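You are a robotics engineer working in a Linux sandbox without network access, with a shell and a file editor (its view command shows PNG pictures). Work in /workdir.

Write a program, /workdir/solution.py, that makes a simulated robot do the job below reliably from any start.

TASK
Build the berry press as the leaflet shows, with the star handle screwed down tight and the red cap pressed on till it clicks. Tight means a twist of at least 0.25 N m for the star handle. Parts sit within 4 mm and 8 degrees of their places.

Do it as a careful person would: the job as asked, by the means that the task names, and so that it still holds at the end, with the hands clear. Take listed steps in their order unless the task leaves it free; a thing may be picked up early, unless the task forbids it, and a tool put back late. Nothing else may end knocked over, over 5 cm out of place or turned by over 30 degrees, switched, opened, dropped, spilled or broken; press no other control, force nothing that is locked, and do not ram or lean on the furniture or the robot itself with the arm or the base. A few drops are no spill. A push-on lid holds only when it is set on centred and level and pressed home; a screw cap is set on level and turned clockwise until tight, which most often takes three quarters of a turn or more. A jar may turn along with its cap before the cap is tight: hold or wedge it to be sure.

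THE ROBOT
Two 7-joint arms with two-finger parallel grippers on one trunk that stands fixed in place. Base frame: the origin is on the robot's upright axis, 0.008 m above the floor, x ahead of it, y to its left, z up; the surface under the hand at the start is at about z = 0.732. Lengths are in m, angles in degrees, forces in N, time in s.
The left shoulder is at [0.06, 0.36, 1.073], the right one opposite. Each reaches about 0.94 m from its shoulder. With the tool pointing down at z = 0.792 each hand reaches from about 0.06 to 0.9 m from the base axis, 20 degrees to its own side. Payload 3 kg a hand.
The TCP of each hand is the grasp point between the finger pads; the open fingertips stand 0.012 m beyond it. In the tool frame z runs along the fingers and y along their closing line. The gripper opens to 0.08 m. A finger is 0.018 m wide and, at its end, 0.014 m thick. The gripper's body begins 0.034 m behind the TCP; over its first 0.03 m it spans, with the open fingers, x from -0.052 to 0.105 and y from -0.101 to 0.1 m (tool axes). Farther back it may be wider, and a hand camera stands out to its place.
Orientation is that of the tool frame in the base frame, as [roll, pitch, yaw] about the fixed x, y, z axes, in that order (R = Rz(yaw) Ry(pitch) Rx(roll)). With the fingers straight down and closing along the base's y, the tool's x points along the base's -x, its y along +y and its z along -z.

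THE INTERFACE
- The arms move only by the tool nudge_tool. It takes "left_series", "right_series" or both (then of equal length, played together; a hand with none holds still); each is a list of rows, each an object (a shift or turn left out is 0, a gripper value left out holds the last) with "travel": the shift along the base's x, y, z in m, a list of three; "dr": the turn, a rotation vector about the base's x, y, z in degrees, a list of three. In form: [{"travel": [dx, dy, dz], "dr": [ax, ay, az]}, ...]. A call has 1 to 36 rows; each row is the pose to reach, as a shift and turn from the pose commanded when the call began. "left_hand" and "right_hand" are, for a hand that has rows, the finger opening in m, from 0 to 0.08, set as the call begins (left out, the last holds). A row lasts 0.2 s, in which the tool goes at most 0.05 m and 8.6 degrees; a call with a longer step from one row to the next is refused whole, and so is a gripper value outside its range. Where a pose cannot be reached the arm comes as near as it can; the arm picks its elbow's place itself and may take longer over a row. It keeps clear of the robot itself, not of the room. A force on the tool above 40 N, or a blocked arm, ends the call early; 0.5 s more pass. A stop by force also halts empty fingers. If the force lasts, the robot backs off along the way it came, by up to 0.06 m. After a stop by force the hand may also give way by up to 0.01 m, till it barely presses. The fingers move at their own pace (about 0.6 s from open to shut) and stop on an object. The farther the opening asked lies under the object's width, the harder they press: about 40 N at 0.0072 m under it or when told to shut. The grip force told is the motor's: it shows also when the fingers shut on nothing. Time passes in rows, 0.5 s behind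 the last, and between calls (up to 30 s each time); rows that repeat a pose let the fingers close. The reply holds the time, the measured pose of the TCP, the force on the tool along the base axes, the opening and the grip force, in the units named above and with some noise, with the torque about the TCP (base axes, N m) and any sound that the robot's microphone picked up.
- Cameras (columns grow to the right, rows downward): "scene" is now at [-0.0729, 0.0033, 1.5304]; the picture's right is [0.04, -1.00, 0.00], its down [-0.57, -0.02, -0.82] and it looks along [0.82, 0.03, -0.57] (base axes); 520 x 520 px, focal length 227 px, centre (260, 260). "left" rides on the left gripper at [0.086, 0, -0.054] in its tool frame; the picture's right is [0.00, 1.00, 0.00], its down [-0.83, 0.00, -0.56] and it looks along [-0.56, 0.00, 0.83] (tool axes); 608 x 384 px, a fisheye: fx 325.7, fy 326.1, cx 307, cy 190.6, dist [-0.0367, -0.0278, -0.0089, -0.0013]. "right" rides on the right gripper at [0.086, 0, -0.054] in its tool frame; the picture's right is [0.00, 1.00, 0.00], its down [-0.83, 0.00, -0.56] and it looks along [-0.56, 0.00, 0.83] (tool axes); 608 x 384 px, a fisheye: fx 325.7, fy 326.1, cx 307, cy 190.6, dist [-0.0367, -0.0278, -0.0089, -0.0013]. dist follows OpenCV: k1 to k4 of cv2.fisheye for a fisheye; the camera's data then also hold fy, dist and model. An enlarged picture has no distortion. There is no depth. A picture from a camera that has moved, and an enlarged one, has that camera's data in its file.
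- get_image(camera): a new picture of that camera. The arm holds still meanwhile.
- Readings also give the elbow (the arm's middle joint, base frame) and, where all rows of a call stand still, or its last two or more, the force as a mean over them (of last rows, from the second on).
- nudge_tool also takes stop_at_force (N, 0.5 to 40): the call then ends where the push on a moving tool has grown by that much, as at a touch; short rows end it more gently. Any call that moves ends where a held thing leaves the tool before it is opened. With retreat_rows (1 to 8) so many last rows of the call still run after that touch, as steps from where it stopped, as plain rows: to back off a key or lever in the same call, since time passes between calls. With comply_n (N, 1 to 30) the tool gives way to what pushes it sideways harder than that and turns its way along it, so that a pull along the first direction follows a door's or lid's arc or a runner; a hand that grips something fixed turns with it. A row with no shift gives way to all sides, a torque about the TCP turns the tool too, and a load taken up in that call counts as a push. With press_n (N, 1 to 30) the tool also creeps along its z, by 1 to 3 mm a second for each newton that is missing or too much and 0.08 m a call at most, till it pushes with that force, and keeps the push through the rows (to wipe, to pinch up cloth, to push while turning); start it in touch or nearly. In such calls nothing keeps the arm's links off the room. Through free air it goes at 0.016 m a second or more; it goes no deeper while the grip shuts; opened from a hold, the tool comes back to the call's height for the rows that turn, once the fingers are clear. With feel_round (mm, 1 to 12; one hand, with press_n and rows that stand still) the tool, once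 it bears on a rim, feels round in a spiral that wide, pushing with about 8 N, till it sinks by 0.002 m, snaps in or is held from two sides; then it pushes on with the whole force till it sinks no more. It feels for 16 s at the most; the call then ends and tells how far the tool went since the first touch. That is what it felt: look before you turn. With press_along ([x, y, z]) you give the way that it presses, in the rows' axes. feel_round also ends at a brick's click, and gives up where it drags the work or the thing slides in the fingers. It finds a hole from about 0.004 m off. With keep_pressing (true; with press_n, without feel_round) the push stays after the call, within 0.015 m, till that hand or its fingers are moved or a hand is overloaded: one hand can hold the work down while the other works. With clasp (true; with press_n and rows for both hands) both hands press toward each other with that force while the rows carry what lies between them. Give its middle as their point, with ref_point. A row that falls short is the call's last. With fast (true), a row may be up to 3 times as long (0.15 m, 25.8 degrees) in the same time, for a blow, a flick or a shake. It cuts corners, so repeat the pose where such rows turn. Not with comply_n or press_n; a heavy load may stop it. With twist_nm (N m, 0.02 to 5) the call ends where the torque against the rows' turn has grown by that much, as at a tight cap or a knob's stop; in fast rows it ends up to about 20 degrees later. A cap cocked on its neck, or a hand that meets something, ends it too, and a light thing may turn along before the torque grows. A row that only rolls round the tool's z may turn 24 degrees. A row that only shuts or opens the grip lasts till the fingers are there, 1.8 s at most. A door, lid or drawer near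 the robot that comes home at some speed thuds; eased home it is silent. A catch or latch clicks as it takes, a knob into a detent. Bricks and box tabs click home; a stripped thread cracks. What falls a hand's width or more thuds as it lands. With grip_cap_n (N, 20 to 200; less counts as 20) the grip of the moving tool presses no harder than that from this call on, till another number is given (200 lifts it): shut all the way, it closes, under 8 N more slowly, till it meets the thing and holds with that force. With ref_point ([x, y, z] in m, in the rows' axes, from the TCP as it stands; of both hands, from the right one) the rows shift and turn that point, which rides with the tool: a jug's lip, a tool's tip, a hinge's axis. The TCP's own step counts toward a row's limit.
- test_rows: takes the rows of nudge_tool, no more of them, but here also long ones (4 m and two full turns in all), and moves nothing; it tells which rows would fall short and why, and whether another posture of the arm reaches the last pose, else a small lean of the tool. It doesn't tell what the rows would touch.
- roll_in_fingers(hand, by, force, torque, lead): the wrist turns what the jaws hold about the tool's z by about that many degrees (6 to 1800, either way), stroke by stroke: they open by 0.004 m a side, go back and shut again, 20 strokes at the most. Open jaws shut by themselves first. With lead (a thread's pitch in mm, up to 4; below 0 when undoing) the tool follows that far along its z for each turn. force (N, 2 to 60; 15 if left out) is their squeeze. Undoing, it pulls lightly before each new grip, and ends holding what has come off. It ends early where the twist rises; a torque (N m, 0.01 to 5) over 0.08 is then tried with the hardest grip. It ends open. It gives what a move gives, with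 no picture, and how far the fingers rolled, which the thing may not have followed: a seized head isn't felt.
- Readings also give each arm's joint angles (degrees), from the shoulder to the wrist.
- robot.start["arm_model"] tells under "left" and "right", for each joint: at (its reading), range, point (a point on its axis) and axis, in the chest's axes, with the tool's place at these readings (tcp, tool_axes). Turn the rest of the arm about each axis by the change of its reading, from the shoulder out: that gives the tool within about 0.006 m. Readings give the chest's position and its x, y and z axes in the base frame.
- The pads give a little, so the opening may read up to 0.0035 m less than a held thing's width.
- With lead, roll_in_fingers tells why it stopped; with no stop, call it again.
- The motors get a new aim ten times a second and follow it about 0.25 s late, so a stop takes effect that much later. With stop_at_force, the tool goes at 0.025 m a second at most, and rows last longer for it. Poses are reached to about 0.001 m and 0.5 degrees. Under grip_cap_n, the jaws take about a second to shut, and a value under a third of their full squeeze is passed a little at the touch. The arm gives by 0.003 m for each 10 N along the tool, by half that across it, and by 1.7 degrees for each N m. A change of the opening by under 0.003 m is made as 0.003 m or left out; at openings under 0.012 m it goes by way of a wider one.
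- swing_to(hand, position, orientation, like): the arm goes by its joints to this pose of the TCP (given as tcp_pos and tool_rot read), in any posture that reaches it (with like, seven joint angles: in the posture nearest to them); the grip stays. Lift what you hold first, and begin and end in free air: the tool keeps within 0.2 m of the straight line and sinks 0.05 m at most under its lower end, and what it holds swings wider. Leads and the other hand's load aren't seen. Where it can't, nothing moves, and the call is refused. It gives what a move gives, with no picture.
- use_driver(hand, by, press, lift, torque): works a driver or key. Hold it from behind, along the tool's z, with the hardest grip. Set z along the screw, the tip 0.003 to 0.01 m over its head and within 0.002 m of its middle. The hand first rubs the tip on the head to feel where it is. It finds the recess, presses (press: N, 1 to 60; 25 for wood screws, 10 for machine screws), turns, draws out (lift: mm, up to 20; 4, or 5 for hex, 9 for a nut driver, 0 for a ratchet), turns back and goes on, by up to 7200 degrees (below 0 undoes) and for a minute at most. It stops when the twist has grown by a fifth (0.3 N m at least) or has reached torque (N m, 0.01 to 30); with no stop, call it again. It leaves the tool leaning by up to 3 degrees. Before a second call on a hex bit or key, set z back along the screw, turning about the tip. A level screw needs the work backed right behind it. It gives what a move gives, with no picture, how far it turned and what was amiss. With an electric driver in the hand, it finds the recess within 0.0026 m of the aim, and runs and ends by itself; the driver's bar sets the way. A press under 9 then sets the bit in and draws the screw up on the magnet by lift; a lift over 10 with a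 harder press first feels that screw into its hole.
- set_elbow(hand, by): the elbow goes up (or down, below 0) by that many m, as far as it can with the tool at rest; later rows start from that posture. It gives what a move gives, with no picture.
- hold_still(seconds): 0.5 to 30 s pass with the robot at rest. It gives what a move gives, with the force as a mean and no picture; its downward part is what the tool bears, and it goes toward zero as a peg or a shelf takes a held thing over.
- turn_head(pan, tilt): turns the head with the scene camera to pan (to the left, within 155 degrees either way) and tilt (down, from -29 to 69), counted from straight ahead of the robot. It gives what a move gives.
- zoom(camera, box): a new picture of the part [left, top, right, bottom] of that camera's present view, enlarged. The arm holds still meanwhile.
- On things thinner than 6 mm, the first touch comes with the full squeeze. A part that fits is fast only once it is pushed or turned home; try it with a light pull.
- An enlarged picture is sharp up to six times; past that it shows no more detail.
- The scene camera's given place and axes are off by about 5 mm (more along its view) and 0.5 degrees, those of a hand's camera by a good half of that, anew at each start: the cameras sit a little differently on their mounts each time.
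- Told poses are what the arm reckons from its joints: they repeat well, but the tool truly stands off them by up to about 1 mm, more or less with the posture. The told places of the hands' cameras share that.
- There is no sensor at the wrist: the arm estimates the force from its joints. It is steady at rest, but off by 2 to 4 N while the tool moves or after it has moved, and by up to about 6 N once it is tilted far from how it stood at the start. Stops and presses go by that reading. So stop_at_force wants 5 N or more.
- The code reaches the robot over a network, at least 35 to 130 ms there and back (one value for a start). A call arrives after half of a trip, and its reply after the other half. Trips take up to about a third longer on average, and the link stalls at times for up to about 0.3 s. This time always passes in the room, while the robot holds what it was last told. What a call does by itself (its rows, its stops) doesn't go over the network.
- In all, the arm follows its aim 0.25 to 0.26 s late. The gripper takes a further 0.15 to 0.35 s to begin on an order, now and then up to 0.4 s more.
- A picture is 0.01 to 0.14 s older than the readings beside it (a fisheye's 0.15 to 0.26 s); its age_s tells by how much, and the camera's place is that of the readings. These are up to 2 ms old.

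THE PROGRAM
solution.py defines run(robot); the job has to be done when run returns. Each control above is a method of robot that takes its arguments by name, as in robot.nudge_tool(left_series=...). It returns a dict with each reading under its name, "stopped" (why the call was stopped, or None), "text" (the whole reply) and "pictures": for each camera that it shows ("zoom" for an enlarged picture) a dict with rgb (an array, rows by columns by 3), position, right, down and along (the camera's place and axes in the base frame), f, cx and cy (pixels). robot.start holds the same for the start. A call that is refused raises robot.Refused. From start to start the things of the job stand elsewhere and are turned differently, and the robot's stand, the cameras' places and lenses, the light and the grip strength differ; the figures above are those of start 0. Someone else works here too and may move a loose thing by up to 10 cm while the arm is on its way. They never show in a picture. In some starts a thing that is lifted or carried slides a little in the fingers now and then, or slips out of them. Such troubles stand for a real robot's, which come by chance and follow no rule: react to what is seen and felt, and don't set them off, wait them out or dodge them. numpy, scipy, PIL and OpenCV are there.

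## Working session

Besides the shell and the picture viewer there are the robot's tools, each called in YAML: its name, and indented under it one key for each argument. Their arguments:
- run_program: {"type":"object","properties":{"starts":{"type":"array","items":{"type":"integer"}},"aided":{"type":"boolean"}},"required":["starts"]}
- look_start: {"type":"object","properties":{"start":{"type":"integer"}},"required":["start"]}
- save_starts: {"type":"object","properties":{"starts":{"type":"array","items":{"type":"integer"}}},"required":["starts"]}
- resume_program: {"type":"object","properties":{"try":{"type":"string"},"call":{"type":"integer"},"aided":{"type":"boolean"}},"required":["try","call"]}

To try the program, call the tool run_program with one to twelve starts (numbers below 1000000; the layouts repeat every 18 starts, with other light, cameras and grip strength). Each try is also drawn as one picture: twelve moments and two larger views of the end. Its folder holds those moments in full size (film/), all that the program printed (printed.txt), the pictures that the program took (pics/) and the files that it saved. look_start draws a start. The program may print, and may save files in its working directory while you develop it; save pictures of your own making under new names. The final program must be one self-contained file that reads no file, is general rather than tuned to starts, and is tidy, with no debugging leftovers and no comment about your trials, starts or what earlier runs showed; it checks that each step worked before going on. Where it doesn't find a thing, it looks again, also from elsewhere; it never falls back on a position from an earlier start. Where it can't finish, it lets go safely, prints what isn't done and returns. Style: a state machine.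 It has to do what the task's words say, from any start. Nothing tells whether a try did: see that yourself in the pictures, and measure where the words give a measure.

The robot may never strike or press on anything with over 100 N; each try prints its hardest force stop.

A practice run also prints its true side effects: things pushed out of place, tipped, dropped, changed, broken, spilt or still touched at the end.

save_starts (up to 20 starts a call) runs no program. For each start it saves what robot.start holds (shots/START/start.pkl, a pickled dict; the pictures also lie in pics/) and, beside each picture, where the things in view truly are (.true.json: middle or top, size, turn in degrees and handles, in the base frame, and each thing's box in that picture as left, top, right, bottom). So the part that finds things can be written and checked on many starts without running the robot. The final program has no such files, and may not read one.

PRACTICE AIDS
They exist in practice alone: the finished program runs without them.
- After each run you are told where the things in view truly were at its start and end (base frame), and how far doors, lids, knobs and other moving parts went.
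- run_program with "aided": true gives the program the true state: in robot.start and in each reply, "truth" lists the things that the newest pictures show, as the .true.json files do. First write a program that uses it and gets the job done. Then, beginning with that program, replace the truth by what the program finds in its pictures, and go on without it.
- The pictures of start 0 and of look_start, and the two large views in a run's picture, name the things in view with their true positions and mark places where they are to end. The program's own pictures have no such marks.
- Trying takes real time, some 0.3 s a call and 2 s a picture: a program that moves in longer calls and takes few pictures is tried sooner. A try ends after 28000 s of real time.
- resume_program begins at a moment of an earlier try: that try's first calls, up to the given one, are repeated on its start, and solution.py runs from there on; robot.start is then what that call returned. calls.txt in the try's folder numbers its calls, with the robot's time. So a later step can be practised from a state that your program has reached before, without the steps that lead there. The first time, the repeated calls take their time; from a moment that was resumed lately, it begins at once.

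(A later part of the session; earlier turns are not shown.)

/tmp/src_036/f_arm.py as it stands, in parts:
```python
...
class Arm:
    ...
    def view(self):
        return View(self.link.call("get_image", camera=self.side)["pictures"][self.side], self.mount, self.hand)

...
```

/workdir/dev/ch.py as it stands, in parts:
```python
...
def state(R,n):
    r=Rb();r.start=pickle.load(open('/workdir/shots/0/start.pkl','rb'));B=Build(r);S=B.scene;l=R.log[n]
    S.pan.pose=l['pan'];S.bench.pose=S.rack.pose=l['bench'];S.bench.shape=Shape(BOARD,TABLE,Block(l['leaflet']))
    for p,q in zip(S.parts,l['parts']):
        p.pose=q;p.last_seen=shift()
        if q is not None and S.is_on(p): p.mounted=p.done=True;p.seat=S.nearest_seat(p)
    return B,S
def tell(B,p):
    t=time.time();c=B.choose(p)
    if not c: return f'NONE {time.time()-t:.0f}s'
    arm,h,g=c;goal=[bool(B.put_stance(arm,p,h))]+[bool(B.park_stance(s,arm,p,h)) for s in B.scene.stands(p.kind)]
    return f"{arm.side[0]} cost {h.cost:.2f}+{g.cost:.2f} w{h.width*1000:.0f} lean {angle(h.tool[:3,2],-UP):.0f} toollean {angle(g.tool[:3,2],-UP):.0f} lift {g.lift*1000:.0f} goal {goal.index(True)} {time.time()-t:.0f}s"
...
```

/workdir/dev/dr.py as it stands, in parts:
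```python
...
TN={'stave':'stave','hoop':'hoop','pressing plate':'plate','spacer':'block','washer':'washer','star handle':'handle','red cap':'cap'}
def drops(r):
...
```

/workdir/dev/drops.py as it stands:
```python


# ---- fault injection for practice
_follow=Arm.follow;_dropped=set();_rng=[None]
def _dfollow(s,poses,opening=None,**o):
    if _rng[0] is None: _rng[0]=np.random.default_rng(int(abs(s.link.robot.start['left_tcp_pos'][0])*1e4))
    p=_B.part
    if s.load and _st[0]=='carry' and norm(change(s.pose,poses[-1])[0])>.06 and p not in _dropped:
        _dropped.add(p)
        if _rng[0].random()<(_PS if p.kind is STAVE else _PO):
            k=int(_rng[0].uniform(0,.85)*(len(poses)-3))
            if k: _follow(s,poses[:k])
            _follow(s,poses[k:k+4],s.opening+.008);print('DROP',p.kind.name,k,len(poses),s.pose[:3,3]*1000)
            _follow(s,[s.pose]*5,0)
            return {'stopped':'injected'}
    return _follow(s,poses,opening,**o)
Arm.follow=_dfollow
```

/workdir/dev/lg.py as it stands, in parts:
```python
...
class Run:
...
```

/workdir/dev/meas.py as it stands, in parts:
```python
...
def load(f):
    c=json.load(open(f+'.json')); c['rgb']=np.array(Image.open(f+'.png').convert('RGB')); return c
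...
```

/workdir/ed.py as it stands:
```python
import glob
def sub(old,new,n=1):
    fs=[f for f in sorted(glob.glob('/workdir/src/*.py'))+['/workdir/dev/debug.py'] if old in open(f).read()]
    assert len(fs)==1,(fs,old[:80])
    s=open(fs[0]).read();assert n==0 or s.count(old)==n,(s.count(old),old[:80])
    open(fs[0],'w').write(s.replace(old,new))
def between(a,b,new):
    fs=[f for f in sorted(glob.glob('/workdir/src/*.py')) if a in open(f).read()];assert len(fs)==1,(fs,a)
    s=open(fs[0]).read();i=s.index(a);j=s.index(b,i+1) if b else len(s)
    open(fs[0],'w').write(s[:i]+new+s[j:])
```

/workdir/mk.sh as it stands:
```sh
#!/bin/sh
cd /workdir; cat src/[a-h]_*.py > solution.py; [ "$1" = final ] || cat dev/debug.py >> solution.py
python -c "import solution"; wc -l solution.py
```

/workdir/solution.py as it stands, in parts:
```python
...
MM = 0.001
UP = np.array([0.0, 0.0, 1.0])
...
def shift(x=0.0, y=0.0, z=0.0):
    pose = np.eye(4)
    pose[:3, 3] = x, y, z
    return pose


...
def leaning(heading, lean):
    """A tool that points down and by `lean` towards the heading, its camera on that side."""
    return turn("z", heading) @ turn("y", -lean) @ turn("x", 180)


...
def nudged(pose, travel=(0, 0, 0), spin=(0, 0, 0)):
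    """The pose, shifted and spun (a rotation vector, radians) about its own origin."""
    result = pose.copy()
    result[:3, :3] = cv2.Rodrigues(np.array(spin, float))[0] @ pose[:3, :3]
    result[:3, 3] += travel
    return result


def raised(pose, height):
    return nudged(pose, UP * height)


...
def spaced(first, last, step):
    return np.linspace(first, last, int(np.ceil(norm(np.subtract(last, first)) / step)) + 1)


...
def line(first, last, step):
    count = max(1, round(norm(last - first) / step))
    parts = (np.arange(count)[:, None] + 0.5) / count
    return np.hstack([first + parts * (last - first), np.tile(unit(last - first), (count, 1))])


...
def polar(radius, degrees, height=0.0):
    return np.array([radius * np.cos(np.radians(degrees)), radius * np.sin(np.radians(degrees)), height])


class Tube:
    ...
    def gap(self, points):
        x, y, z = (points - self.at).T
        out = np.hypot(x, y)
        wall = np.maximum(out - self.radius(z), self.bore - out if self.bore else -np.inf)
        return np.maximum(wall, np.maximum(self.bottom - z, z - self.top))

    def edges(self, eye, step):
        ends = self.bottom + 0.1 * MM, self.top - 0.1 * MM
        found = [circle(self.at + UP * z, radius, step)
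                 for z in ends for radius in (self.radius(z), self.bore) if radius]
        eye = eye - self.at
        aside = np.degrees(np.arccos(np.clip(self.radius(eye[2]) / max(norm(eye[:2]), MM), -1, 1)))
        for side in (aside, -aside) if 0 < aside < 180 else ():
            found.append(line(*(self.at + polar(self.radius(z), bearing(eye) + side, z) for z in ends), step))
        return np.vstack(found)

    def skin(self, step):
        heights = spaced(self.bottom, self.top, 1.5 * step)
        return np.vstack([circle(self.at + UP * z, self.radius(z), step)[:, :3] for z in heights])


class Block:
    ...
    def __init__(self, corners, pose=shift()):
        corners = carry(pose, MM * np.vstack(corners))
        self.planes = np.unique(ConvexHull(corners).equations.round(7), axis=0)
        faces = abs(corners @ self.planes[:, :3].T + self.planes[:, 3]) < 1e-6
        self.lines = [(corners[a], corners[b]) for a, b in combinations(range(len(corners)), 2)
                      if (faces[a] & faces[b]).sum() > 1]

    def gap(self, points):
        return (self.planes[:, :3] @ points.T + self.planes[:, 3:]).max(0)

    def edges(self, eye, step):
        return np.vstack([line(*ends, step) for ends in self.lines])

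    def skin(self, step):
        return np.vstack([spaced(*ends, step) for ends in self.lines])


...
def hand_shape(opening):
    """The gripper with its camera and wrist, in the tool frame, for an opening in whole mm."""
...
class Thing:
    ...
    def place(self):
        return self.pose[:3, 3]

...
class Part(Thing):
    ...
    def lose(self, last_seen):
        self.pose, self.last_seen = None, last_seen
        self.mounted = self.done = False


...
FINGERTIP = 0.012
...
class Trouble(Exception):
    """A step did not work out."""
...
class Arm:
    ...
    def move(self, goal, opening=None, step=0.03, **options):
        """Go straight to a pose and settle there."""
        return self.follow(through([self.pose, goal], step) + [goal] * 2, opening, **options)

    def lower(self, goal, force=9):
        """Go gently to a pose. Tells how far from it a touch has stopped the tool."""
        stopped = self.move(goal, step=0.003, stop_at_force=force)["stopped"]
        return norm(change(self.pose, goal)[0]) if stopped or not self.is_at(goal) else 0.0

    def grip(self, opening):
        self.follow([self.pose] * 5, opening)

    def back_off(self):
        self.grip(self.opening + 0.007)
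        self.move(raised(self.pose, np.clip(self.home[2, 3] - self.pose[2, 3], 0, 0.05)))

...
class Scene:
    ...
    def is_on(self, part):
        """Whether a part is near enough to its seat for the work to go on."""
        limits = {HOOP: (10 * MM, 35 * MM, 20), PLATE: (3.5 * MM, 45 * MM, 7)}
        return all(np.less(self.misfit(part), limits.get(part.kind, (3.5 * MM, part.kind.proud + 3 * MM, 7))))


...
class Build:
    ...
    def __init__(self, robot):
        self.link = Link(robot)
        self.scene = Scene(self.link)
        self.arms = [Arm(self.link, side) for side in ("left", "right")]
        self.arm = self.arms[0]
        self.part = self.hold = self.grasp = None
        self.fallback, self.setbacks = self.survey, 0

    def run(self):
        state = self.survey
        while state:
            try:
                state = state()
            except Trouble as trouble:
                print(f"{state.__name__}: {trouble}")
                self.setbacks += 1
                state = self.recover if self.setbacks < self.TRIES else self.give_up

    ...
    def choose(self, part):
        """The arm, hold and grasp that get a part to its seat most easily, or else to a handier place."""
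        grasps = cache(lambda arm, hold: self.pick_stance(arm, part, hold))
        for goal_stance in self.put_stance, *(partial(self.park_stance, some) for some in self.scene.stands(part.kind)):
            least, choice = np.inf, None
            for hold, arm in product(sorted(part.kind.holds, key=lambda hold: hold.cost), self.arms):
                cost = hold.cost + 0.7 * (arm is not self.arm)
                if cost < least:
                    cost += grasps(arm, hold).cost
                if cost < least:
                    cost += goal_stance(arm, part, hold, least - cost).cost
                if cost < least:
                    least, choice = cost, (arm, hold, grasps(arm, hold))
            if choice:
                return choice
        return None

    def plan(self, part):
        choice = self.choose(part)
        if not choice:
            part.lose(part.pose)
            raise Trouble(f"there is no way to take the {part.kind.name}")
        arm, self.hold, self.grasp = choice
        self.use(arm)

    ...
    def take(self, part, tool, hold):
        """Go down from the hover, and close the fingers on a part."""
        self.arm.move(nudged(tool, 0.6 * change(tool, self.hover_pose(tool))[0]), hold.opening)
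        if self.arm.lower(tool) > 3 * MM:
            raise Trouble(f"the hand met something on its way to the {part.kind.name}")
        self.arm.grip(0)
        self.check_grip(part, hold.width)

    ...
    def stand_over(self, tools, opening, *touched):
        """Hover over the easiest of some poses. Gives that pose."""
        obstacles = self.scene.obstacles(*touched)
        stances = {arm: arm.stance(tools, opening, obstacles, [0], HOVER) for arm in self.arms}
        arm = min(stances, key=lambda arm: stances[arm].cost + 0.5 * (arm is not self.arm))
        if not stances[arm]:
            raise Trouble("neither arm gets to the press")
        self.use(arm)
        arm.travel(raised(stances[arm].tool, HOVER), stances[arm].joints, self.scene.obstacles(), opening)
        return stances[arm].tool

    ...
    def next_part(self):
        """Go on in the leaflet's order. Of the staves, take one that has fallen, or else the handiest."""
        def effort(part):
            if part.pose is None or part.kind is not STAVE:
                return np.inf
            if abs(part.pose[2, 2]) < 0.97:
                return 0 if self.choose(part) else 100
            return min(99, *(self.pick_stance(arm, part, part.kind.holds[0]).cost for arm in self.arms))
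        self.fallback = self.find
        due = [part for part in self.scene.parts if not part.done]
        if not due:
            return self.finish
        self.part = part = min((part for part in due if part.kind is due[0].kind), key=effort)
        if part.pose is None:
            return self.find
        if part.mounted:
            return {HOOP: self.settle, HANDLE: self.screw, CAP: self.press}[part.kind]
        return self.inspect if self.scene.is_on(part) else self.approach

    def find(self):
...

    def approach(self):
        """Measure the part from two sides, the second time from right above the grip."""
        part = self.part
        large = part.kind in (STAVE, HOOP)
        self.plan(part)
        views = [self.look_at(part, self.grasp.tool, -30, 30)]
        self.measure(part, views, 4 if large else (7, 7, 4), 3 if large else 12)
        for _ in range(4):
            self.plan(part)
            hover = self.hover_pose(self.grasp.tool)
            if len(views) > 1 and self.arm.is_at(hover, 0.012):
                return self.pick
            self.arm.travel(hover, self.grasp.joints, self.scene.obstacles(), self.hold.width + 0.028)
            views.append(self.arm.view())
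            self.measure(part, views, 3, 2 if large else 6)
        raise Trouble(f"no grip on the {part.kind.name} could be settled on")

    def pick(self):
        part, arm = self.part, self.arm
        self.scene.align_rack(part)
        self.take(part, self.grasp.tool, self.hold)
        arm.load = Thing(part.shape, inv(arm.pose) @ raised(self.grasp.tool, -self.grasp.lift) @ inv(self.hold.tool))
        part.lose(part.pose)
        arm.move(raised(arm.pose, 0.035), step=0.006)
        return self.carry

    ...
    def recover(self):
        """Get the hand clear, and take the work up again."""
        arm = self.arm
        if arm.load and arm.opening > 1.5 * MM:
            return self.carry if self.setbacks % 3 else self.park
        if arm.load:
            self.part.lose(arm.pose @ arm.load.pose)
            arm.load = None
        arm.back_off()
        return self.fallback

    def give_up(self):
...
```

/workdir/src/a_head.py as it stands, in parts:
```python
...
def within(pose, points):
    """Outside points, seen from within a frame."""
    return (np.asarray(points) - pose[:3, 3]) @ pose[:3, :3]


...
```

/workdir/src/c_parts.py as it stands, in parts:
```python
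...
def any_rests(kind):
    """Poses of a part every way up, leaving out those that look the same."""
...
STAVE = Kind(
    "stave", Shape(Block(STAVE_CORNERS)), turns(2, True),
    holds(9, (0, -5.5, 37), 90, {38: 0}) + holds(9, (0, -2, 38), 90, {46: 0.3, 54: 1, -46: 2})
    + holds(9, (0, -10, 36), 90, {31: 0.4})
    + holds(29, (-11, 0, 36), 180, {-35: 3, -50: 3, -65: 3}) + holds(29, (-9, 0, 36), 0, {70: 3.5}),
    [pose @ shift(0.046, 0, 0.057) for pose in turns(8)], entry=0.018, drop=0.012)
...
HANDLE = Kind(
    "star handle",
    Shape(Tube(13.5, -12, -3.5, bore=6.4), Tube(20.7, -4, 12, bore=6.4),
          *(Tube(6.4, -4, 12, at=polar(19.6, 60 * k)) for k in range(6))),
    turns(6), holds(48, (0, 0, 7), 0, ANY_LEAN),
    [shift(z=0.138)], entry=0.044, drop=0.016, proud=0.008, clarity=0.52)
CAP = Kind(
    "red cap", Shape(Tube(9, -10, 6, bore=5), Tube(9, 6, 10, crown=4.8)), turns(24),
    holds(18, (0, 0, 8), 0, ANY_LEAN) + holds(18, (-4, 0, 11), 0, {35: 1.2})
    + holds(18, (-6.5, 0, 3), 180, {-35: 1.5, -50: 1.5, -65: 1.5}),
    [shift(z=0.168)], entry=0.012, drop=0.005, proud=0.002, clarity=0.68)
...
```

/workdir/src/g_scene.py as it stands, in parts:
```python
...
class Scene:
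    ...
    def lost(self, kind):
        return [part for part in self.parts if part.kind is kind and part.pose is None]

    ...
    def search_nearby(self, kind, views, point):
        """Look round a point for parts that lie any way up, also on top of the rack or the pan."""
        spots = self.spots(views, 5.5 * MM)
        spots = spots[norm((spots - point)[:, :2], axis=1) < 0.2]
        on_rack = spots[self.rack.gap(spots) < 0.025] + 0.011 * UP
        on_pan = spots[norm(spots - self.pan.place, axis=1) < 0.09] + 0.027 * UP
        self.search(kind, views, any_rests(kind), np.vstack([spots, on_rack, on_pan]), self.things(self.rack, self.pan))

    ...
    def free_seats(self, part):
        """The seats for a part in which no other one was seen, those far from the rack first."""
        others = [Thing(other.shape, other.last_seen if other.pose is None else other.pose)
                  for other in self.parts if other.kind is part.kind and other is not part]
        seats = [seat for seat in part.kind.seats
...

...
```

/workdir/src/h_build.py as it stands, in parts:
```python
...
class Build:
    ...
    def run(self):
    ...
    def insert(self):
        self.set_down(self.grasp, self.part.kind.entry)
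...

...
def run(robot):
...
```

```bash
cd /workdir; export OMP_NUM_THREADS=1 OPENBLAS_NUM_THREADS=1; cat > /tmp/t.py <<'E'
import sys,re;sys.path.insert(0,'dev')
from ch import *
from dr import drops,TN
import cProfile,pstats
R,n0,hv,kind,t,found,nxt=[d for d in drops('037_start189') if d[1]==189][0]
B,S=state(R,hv[0]);l=R.log[hv[0]];V=[R.view(n) for n in hv]
F=[f for f in R.fits if f['n']==hv[1] and len(f['views'])==2];last=F[0]['start']
S.lost(kind)[0].last_seen=last
print(len(any_rests(STAVE)),len(any_rests(HANDLE)),len(any_rests(CAP)))
cProfile.run('S.search_nearby(kind,V,last[:3,3])','/tmp/prof');pstats.Stats('/tmp/prof').sort_stats('cumtime').print_stats(16)
E
python /tmp/t.py 2>&1 | cut -c1-150 | grep -v '^$' | head -26 & cat > dev/ch2.py <<'E'
import sys;sys.path.insert(0,'dev')
from ch import *
for r in sys.argv[1:]:
    R=Run(r);seen=[]
    for n,pose in pickle.load(open(f'/tmp/found_{r}.pkl','rb')):
        if abs(pose[2,2])>.9 or any(norm(pose[:3,3]-s)<.01 for s in seen): continue
        seen.append(pose[:3,3]);B,S=state(R,n);p=S.lost(STAVE)[0];p.pose=pose
        o=f"{r[-3:]} {n} {(within(S.bench.pose,p.place)*1000).round()} x·up {abs(pose[2,0]):.2f} y·up {abs(pose[2,1]):.2f} | {tell(B,p)}"
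        if 'NONE' in o:
            for q in S.parts[:8]:
                if q is not p and not q.mounted:
                    q.pose=None;f=S.free_seats(q)
                    if f: q.pose=S.pan.pose@f[0];q.mounted=True
            o+=' | end '+tell(B,p)
        print(o,flush=True)
E
python dev/ch2.py 037_start186 037_start188 2>&1 | cut -c1-220 | tail -20; wait
```

```text
186 82 [-147.  296.    2.] x·up 0.99 y·up 0.03 | l cost 3.00+0.64 w29 lean 65 toollean 16 lift 2 goal 0 1s
186 142 [ 21. 227.  11.] x·up 0.86 y·up 0.51 | NONE 4s | end l cost 7.27+0.53 w29 lean 70 toollean 20 lift 0 goal 1 4s
186 204 [-7. 22. 44.] x·up 0.03 y·up 1.00 | NONE 2s | end NONE 2s
186 240 [-52. 164.  21.] x·up 1.00 y·up 0.06 | l cost 3.00+0.98 w29 lean 50 toollean 38 lift 0 goal 0 0s
186 275 [36. 70. 30.] x·up 0.97 y·up 0.06 | l cost 3.50+1.75 w29 lean 70 toollean 33 lift 0 goal 0 0s
188 203 [-29. 113.   4.] x·up 1.00 y·up 0.00 | NONE 3s | end NONE 3s
188 241 [ 15. 197.  25.] x·up 0.01 y·up 0.97 | NONE 3s | end r cost 9.20+0.85 w9 lean 70 toollean 35 lift 0 goal 1 4s
188 302 [46. 81. 20.] x·up 0.92 y·up 0.01 | l cost 3.00+0.98 w29 lean 65 toollean 2 lift 0 goal 0 0s
188 365 [145. 156.   0.] x·up 0.99 y·up 0.06 | l cost 3.00+1.11 w29 lean 50 toollean 33 lift 3 goal 1 4s
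188 403 [-138.   55.   11.] x·up 0.91 y·up 0.01 | l cost 7.07+0.71 w29 lean 50 toollean 31 lift 1 goal 1 7s
188 443 [ 62. -49.   5.] x·up 1.00 y·up 0.03 | NONE 3s | end NONE 3s
792 468 234
Mon Jan  4 06:49:43 2027    /tmp/prof
         25123370 function calls (25123368 primitive calls) in 62.226 seconds
   Ordered by: cumulative time
   List reduced from 270 to 16 due to restriction <16>
   ncalls  tottime  percall  cumtime  percall filename:lineno(function)
        1    0.000    0.000   62.226   62.226 {built-in method builtins.exec}
        1    0.000    0.000   62.225   62.225 <string>:1(<module>)
        1    0.000    0.000   62.225   62.225 /workdir/src/g_scene.py:134(search_nearby)
        1    0.000    0.000   62.195   62.195 /workdir/src/g_scene.py:120(search)
       17    1.547    0.091   59.580    3.505 /workdir/src/d_vision.py:240(likely_poses)
    14426    4.547    0.000   41.362    0.003 /workdir/src/d_vision.py:115(likeness)
    14732    6.850    0.000   33.501    0.002 /workdir/src/d_vision.py:107(draw)
    30414   18.573    0.001   26.676    0.001 /workdir/src/d_vision.py:85(project)
    14528    0.411    0.000   17.342    0.001 /workdir/src/b_shapes.py:104(outline)
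    14528    0.239    0.000   12.461    0.001 /workdir/src/b_shapes.py:65(edges)
   406784    3.401    0.000   11.899    0.000 /workdir/src/b_shapes.py:4(line)
    53987    5.080    0.000    5.088    0.000 /workdir/src/a_head.py:50(within)
    18880    1.042    0.000    3.622    0.000 /workdir/src/b_shapes.py:94(hides)
   440938    0.987    0.000    2.927    0.000 /workdir/src/a_head.py:89(unit)
```

```bash
cd /workdir; export OMP_NUM_THREADS=1 OPENBLAS_NUM_THREADS=1; python - <<'E'
from ed import *
sub('''    def edges(self, eye, step):
        return np.vstack([line(*ends, step) for ends in self.lines])
''','''    def edges(self, eye, step):
        if step not in self.drawn:
            self.drawn[step] = np.vstack([line(*ends, step) for ends in self.lines])
        return self.drawn[step]
''')
sub('''                      if (faces[a] & faces[b]).sum() > 1]
''','''                      if (faces[a] & faces[b]).sum() > 1]
        self.drawn = {}
''')
sub('''        if not choice:
            part.lose(part.pose)
''','''        if not choice:
''')
sub('''        return self.inspect if self.scene.is_on(part) else self.approach
''','''        if self.scene.is_on(part):
            return self.inspect
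        return self.approach if self.choose(part) else self.drag
''')
sub('''    def approach(self):''','''    def drag(self):
        """Slide a part that no grip gets to away from the press, under the shut fingertips."""
        part, start = self.part, self.part.pose
        top = shift(*part.place[:2], part.skin[:, 2].max() + FINGERTIP + 2 * MM)
        part.lose(start)
        tool = self.stand_over([top @ leaning(*angles) for angles in product(range(0, 360, 15), (0, -20, 40))], 0)
        obstacles, slides = self.scene.obstacles(), [np.zeros(3)]
        least = min(Thing(part.shape, start).gap(obstacles.points).min(), 0) - 1.5 * MM
        for heading in range(0, 360, 10):
            for slide in spaced(np.zeros(3), polar(0.08, heading), 0.005):
                if (Thing(part.shape, nudged(start, slide)).gap(obstacles.points).min() < least
                        or obstacles.gap(Thing(hand_shape(0), nudged(tool, slide)), graze=0.01) < 1.5 * MM):
                    break
                slides.append(slide)
        slide = max(slides, key=lambda slide: norm(start[:3, 3] + slide - self.scene.pan.place) - 0.3 * slide[0])
        self.arm.lower(raised(tool, -0.015), 7)
        self.arm.move(nudged(self.arm.pose, slide), step=0.004, press_n=7, press_along=(-UP).tolist())
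        part.lose(nudged(start, slide))
        raise Trouble(f"the {part.kind.name} had to be slid into the open")

    def approach(self):''')
sub('''raise Trouble("neither arm gets to the press")''','''raise Trouble("neither arm gets there")''')
sub('''cost = hold.cost + 0.7 * (arm is not self.arm)''','''cost = hold.cost + 0.7 * (arm is not self.arm) + self.failed_holds.count(hold)''')
sub('''        self.fallback, self.setbacks = self.survey, 0
''','''        self.fallback, self.setbacks, self.failed_holds = self.survey, 0, []
''')
sub('''        self.take(part, self.grasp.tool, self.hold)
''','''        self.failed_holds.append(self.hold)
        self.take(part, self.grasp.tool, self.hold)
        self.failed_holds.clear()
''')
sub('''        if arm.load and arm.opening > 1.5 * MM:
            return self.carry if self.setbacks % 3 else self.park
        if arm.load:
            self.part.lose(arm.pose @ arm.load.pose)
            arm.load = None
        arm.back_off()
        return self.fallback
''','''        if arm.load and arm.opening < 1.5 * MM:
            self.part.lose(arm.pose @ arm.load.pose)
            arm.load = None
        arm.back_off()
        if arm.load:
            return self.carry if self.setbacks % 3 else self.park
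        return self.fallback
''')
sub('''        self.grip(self.opening + 0.007)
''','''        if not self.load:
            self.grip(self.opening + 0.007)
''')
sub('''                self.setbacks += 1
''','''                self.setbacks += 3 if "passed its limit" in str(trouble) else 1
''')
E
./mk.sh; cat dev/drops.py >> solution.py; sed -i 's/poses\[k:k+4\]/poses[k:k+3]/' dev/drops.py solution.py; echo '_PS,_PO=.2,1' >> solution.py; python -c "import solution"
```

```text
1766 solution.py
```

run_program:
  starts: [191,192,193,194]
  aided: true

```text
start 191: the program ran to its end; ended at 1949 s after 1008 calls; force stops 0; side effects: none; picture: runs/038_start191/film.png
truly, at the start (base frame, m): berry press pan middle [0.687, -0.039, 0.824], turned -174.0 degrees; oak stave middle [0.703, 0.109, 0.784], turned -88.0 degrees; oak stave middle [0.701, 0.161, 0.784], turned -88.0 degrees; oak stave middle [0.699, 0.213, 0.784], turned -88.0 degrees; oak stave middle [0.697, 0.265, 0.784], turned -88.0 degrees; oak stave middle [0.603, 0.105, 0.784], turned -88.0 degrees; oak stave middle [0.601, 0.157, 0.784], turned -88.0 degrees; oak stave middle [0.599, 0.209, 0.784], turned -88.0 degrees; oak stave middle [0.597, 0.261, 0.784], turned -88.0 degrees; basket hoop middle [0.751, -0.221, 0.748], turned 94.0 degrees; pressing plate middle [0.762, -0.429, 0.76], turned 24.0 degrees; spacer block middle [0.574, -0.197, 0.761], turned 99.0 degrees; thrust washer middle [0.528, -0.128, 0.741], turned 124.0 degrees; star handle middle [0.536, -0.441, 0.743], turned 87.0 degrees; spindle cap middle [0.788, 0.239, 0.74], turned 54.0 degrees; berry press leaflet middle [0.932, -0.29, 0.863], turned -87.0 degrees
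truly, at the end (base frame, m): berry press pan middle [0.649, -0.04, 0.824], turned -160.0 degrees; oak stave middle [0.696, -0.035, 0.796], turned -160.0 degrees; oak stave middle [0.612, -0.032, 0.796], turned 155.0 degrees; oak stave middle [0.672, -0.009, 0.796], turned -114.0 degrees; oak stave middle [0.637, -0.008, 0.796], turned 111.0 degrees; oak stave middle [0.61, -0.068, 0.796], turned 20.0 degrees; oak stave middle [0.695, -0.071, 0.796], turned -25.0 degrees; oak stave middle [0.634, -0.094, 0.796], turned 65.0 degrees; oak stave middle [0.669, -0.094, 0.796], turned 110.0 degrees; basket hoop middle [0.654, -0.053, 0.814], turned 120.0 degrees; pressing plate middle [0.653, -0.051, 0.79], turned 31.0 degrees; spacer block middle [0.654, -0.051, 0.833], turned 78.0 degrees; thrust washer middle [0.653, -0.051, 0.86], turned 166.0 degrees; star handle middle [0.653, -0.051, 0.877], turned -121.0 degrees; spindle cap middle [0.653, -0.051, 0.907], turned -172.0 degrees

start 192: the program ran to its end; ended at 2980 s after 1154 calls; force stops 0; side effects: none; picture: runs/038_start192/film.png
truly, at the start (base frame, m): berry press pan middle [0.646, 0.051, 0.831], turned -92.0 degrees; oak stave middle [0.708, 0.195, 0.791], turned -92.0 degrees; oak stave middle [0.71, 0.246, 0.791], turned -92.0 degrees; oak stave middle [0.711, 0.298, 0.791], turned -92.0 degrees; oak stave middle [0.713, 0.35, 0.791], turned -92.0 degrees; oak stave middle [0.608, 0.198, 0.791], turned -92.0 degrees; oak stave middle [0.61, 0.25, 0.791], turned -92.0 degrees; oak stave middle [0.611, 0.302, 0.791], turned -92.0 degrees; oak stave middle [0.613, 0.354, 0.791], turned -92.0 degrees; basket hoop middle [0.703, -0.13, 0.755], turned -92.0 degrees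; pressing plate middle [0.672, -0.356, 0.764], turned 67.0 degrees; spacer block middle [0.51, -0.068, 0.765], turned 97.0 degrees; thrust washer middle [0.775, -0.285, 0.749], turned 178.0 degrees; star handle middle [0.546, -0.261, 0.758], turned 133.0 degrees; spindle cap middle [0.662, 0.255, 0.756], turned -72.0 degrees; press parts board middle [0.653, 0.051, 0.748], turned -92.0 degrees
truly, at the end (base frame, m): berry press pan middle [0.646, 0.051, 0.831], turned -92.0 degrees; oak stave middle [0.702, 0.049, 0.803], turned 178.0 degrees; oak stave middle [0.627, 0.084, 0.803], turned 133.0 degrees; oak stave middle [0.66, 0.097, 0.803], turned -92.0 degrees; oak stave middle [0.692, 0.082, 0.803], turned -137.0 degrees; oak stave middle [0.613, 0.052, 0.803], turned -1.0 degrees; oak stave middle [0.689, 0.018, 0.803], turned 133.0 degrees; oak stave middle [0.625, 0.019, 0.803], turned -137.0 degrees; oak stave middle [0.657, 0.005, 0.803], turned 88.0 degrees; basket hoop middle [0.657, 0.055, 0.84], turned -59.0 degrees; pressing plate middle [0.672, -0.356, 0.764], turned 67.0 degrees; spacer block middle [0.51, -0.068, 0.765], turned 97.0 degrees; thrust washer middle [0.775, -0.285, 0.749], turned 178.0 degrees; star handle middle [0.546, -0.261, 0.758], turned 133.0 degrees; spindle cap middle [0.662, 0.255, 0.756], turned -73.0 degrees

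start 193: the program ran to its end; ended at 3577 s after 1554 calls; force stops 0; side effects: none; picture: runs/038_start193/film.png
truly, at the start (base frame, m): berry press pan middle [0.672, -0.031, 0.831], turned -93.0 degrees; oak stave middle [0.737, 0.111, 0.791], turned -93.0 degrees; oak stave middle [0.74, 0.162, 0.791], turned -93.0 degrees; oak stave middle [0.743, 0.214, 0.791], turned -93.0 degrees; oak stave middle [0.745, 0.266, 0.791], turned -93.0 degrees; oak stave middle [0.637, 0.116, 0.791], turned -93.0 degrees; oak stave middle [0.64, 0.168, 0.791], turned -93.0 degrees; oak stave middle [0.643, 0.22, 0.791], turned -93.0 degrees; oak stave middle [0.646, 0.272, 0.791], turned -93.0 degrees; basket hoop middle [0.763, -0.23, 0.755], turned -2.0 degrees; pressing plate middle [0.751, -0.36, 0.767], turned -1.0 degrees; spacer block middle [0.655, -0.272, 0.768], turned -153.0 degrees; thrust washer middle [0.626, -0.424, 0.749], turned -78.0 degrees; star handle middle [0.624, -0.351, 0.758], turned 133.0 degrees; spindle cap middle [0.684, 0.354, 0.756], turned 93.0 degrees; press parts board middle [0.679, -0.031, 0.749], turned -93.0 degrees
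truly, at the end (base frame, m): berry press pan middle [0.672, -0.031, 0.831], turned -93.0 degrees; oak stave middle [0.653, 0.002, 0.803], turned 132.0 degrees; oak stave middle [0.651, -0.062, 0.803], turned -138.0 degrees; oak stave middle [0.686, 0.014, 0.803], turned -93.0 degrees; oak stave middle [0.719, -0.001, 0.803], turned 42.0 degrees; oak stave middle [0.682, -0.078, 0.803], turned 87.0 degrees; oak stave middle [0.715, -0.066, 0.803], turned 132.0 degrees; oak stave middle [0.73, -0.034, 0.803], turned -3.0 degrees; oak stave middle [0.638, -0.029, 0.803], turned -3.0 degrees; basket hoop middle [0.684, -0.031, 0.821], turned -137.0 degrees; pressing plate middle [0.684, -0.032, 0.797], turned 18.0 degrees; spacer block middle [0.844, -0.107, 0.759], turned -171.0 degrees; thrust washer middle [0.626, -0.424, 0.749], turned -78.0 degrees; star handle middle [0.624, -0.351, 0.758], turned 133.0 degrees; spindle cap middle [0.684, 0.354, 0.756], turned 93.0 degrees

start 194: the program ran to its end; ended at 2359 s after 1095 calls; force stops 0; side effects: none; picture: runs/038_start194/film.png
truly, at the start (base frame, m): berry press pan middle [0.652, 0.027, 0.828], turned -94.0 degrees; oak stave middle [0.719, 0.167, 0.788], turned -94.0 degrees; oak stave middle [0.723, 0.219, 0.788], turned -94.0 degrees; oak stave middle [0.726, 0.271, 0.788], turned -94.0 degrees; oak stave middle [0.73, 0.323, 0.788], turned -94.0 degrees; oak stave middle [0.619, 0.174, 0.788], turned -94.0 degrees; oak stave middle [0.623, 0.226, 0.788], turned -94.0 degrees; oak stave middle [0.627, 0.278, 0.788], turned -94.0 degrees; oak stave middle [0.63, 0.33, 0.788], turned -94.0 degrees; basket hoop middle [0.701, -0.157, 0.752], turned -94.0 degrees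; pressing plate middle [0.683, -0.353, 0.764], turned 137.0 degrees; spacer block middle [0.511, -0.09, 0.762], turned 178.0 degrees; thrust washer middle [0.635, -0.258, 0.748], turned 134.0 degrees; star handle middle [0.539, -0.317, 0.755], turned 27.0 degrees; spindle cap middle [0.797, 0.329, 0.753], turned -5.0 degrees; berry press leaflet middle [0.907, -0.238, 0.867], turned -93.0 degrees
truly, at the end (base frame, m): berry press pan middle [0.652, 0.027, 0.828], turned -94.0 degrees; oak stave middle [0.699, 0.056, 0.8], turned -139.0 degrees; oak stave middle [0.634, 0.06, 0.8], turned 131.0 degrees; oak stave middle [0.631, -0.003, 0.8], turned -139.0 degrees; oak stave middle [0.668, 0.072, 0.8], turned -94.0 degrees; oak stave middle [0.619, 0.029, 0.8], turned 176.0 degrees; oak stave middle [0.71, 0.022, 0.8], turned -4.0 degrees; oak stave middle [0.695, -0.007, 0.801], turned 131.0 degrees; oak stave middle [0.661, -0.018, 0.8], turned 86.0 degrees; basket hoop middle [0.665, 0.03, 0.818], turned -82.0 degrees; pressing plate middle [0.664, 0.025, 0.794], turned 8.0 degrees; spacer block middle [0.664, 0.025, 0.837], turned -108.0 degrees; thrust washer middle [0.666, -0.044, 0.767], turned 67.0 degrees; star handle middle [0.539, -0.317, 0.755], turned 27.0 degrees; spindle cap middle [0.797, 0.329, 0.753], turned -5.0 degrees
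```

```bash
cd /workdir && ls && wc -l src/*.py && cat q.sh p.sh mk.sh && ls runs 2>/dev/null | tail -8
```

```text
a.png
all.png
b.png
dev
ed.py
exlib.py
h.png
k.png
mk.sh
mont.py
p.png
p.sh
pics
q.sh
runs
s.png
shots
solution.py
src
start0
tab.py
tab.txt
tab2.py
tab3.py
w.png
  108 src/a_head.py
  132 src/b_shapes.py
  167 src/c_parts.py
  260 src/d_vision.py
   72 src/e_kin.py
  229 src/f_arm.py
  177 src/g_scene.py
  545 src/h_build.py
 1690 total
#!/bin/sh
# short log
grep -E '^[a-z_]+: |Not done|Traceback|DROP|PICK|PARK|misfit|force on the tool [^c]|Error' runs/$1/printed.txt | grep -v 'injected' | sed -E 's/\[[-0-9 ]*\] w [0-9.]* cpu [0-9]*//; s/^[0-9.]* //; s/; the commanded.*//; s/ +misfit (\[[^]]*\]).*/  OK \1/; s/stopped in row [0-9]* .[a-z]* hand.: //' | cut -c1-${2:-130} | uniq -c | sed 's/^ *1 //;s/^ *//'
#!/bin/sh
# p.sh run [from] [lines]
sed 's/ *$//' runs/$1/printed.txt | tail -n +${2:-1} | head -${3:-400} | cut -c1-${4:-230}
#!/bin/sh
cd /workdir; cat src/[a-h]_*.py > solution.py; [ "$1" = final ] || cat dev/debug.py >> solution.py
python -c "import solution"; wc -l solution.py
037_start186
037_start187
037_start188
037_start189
038_start191
038_start192
038_start193
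038_start194
```

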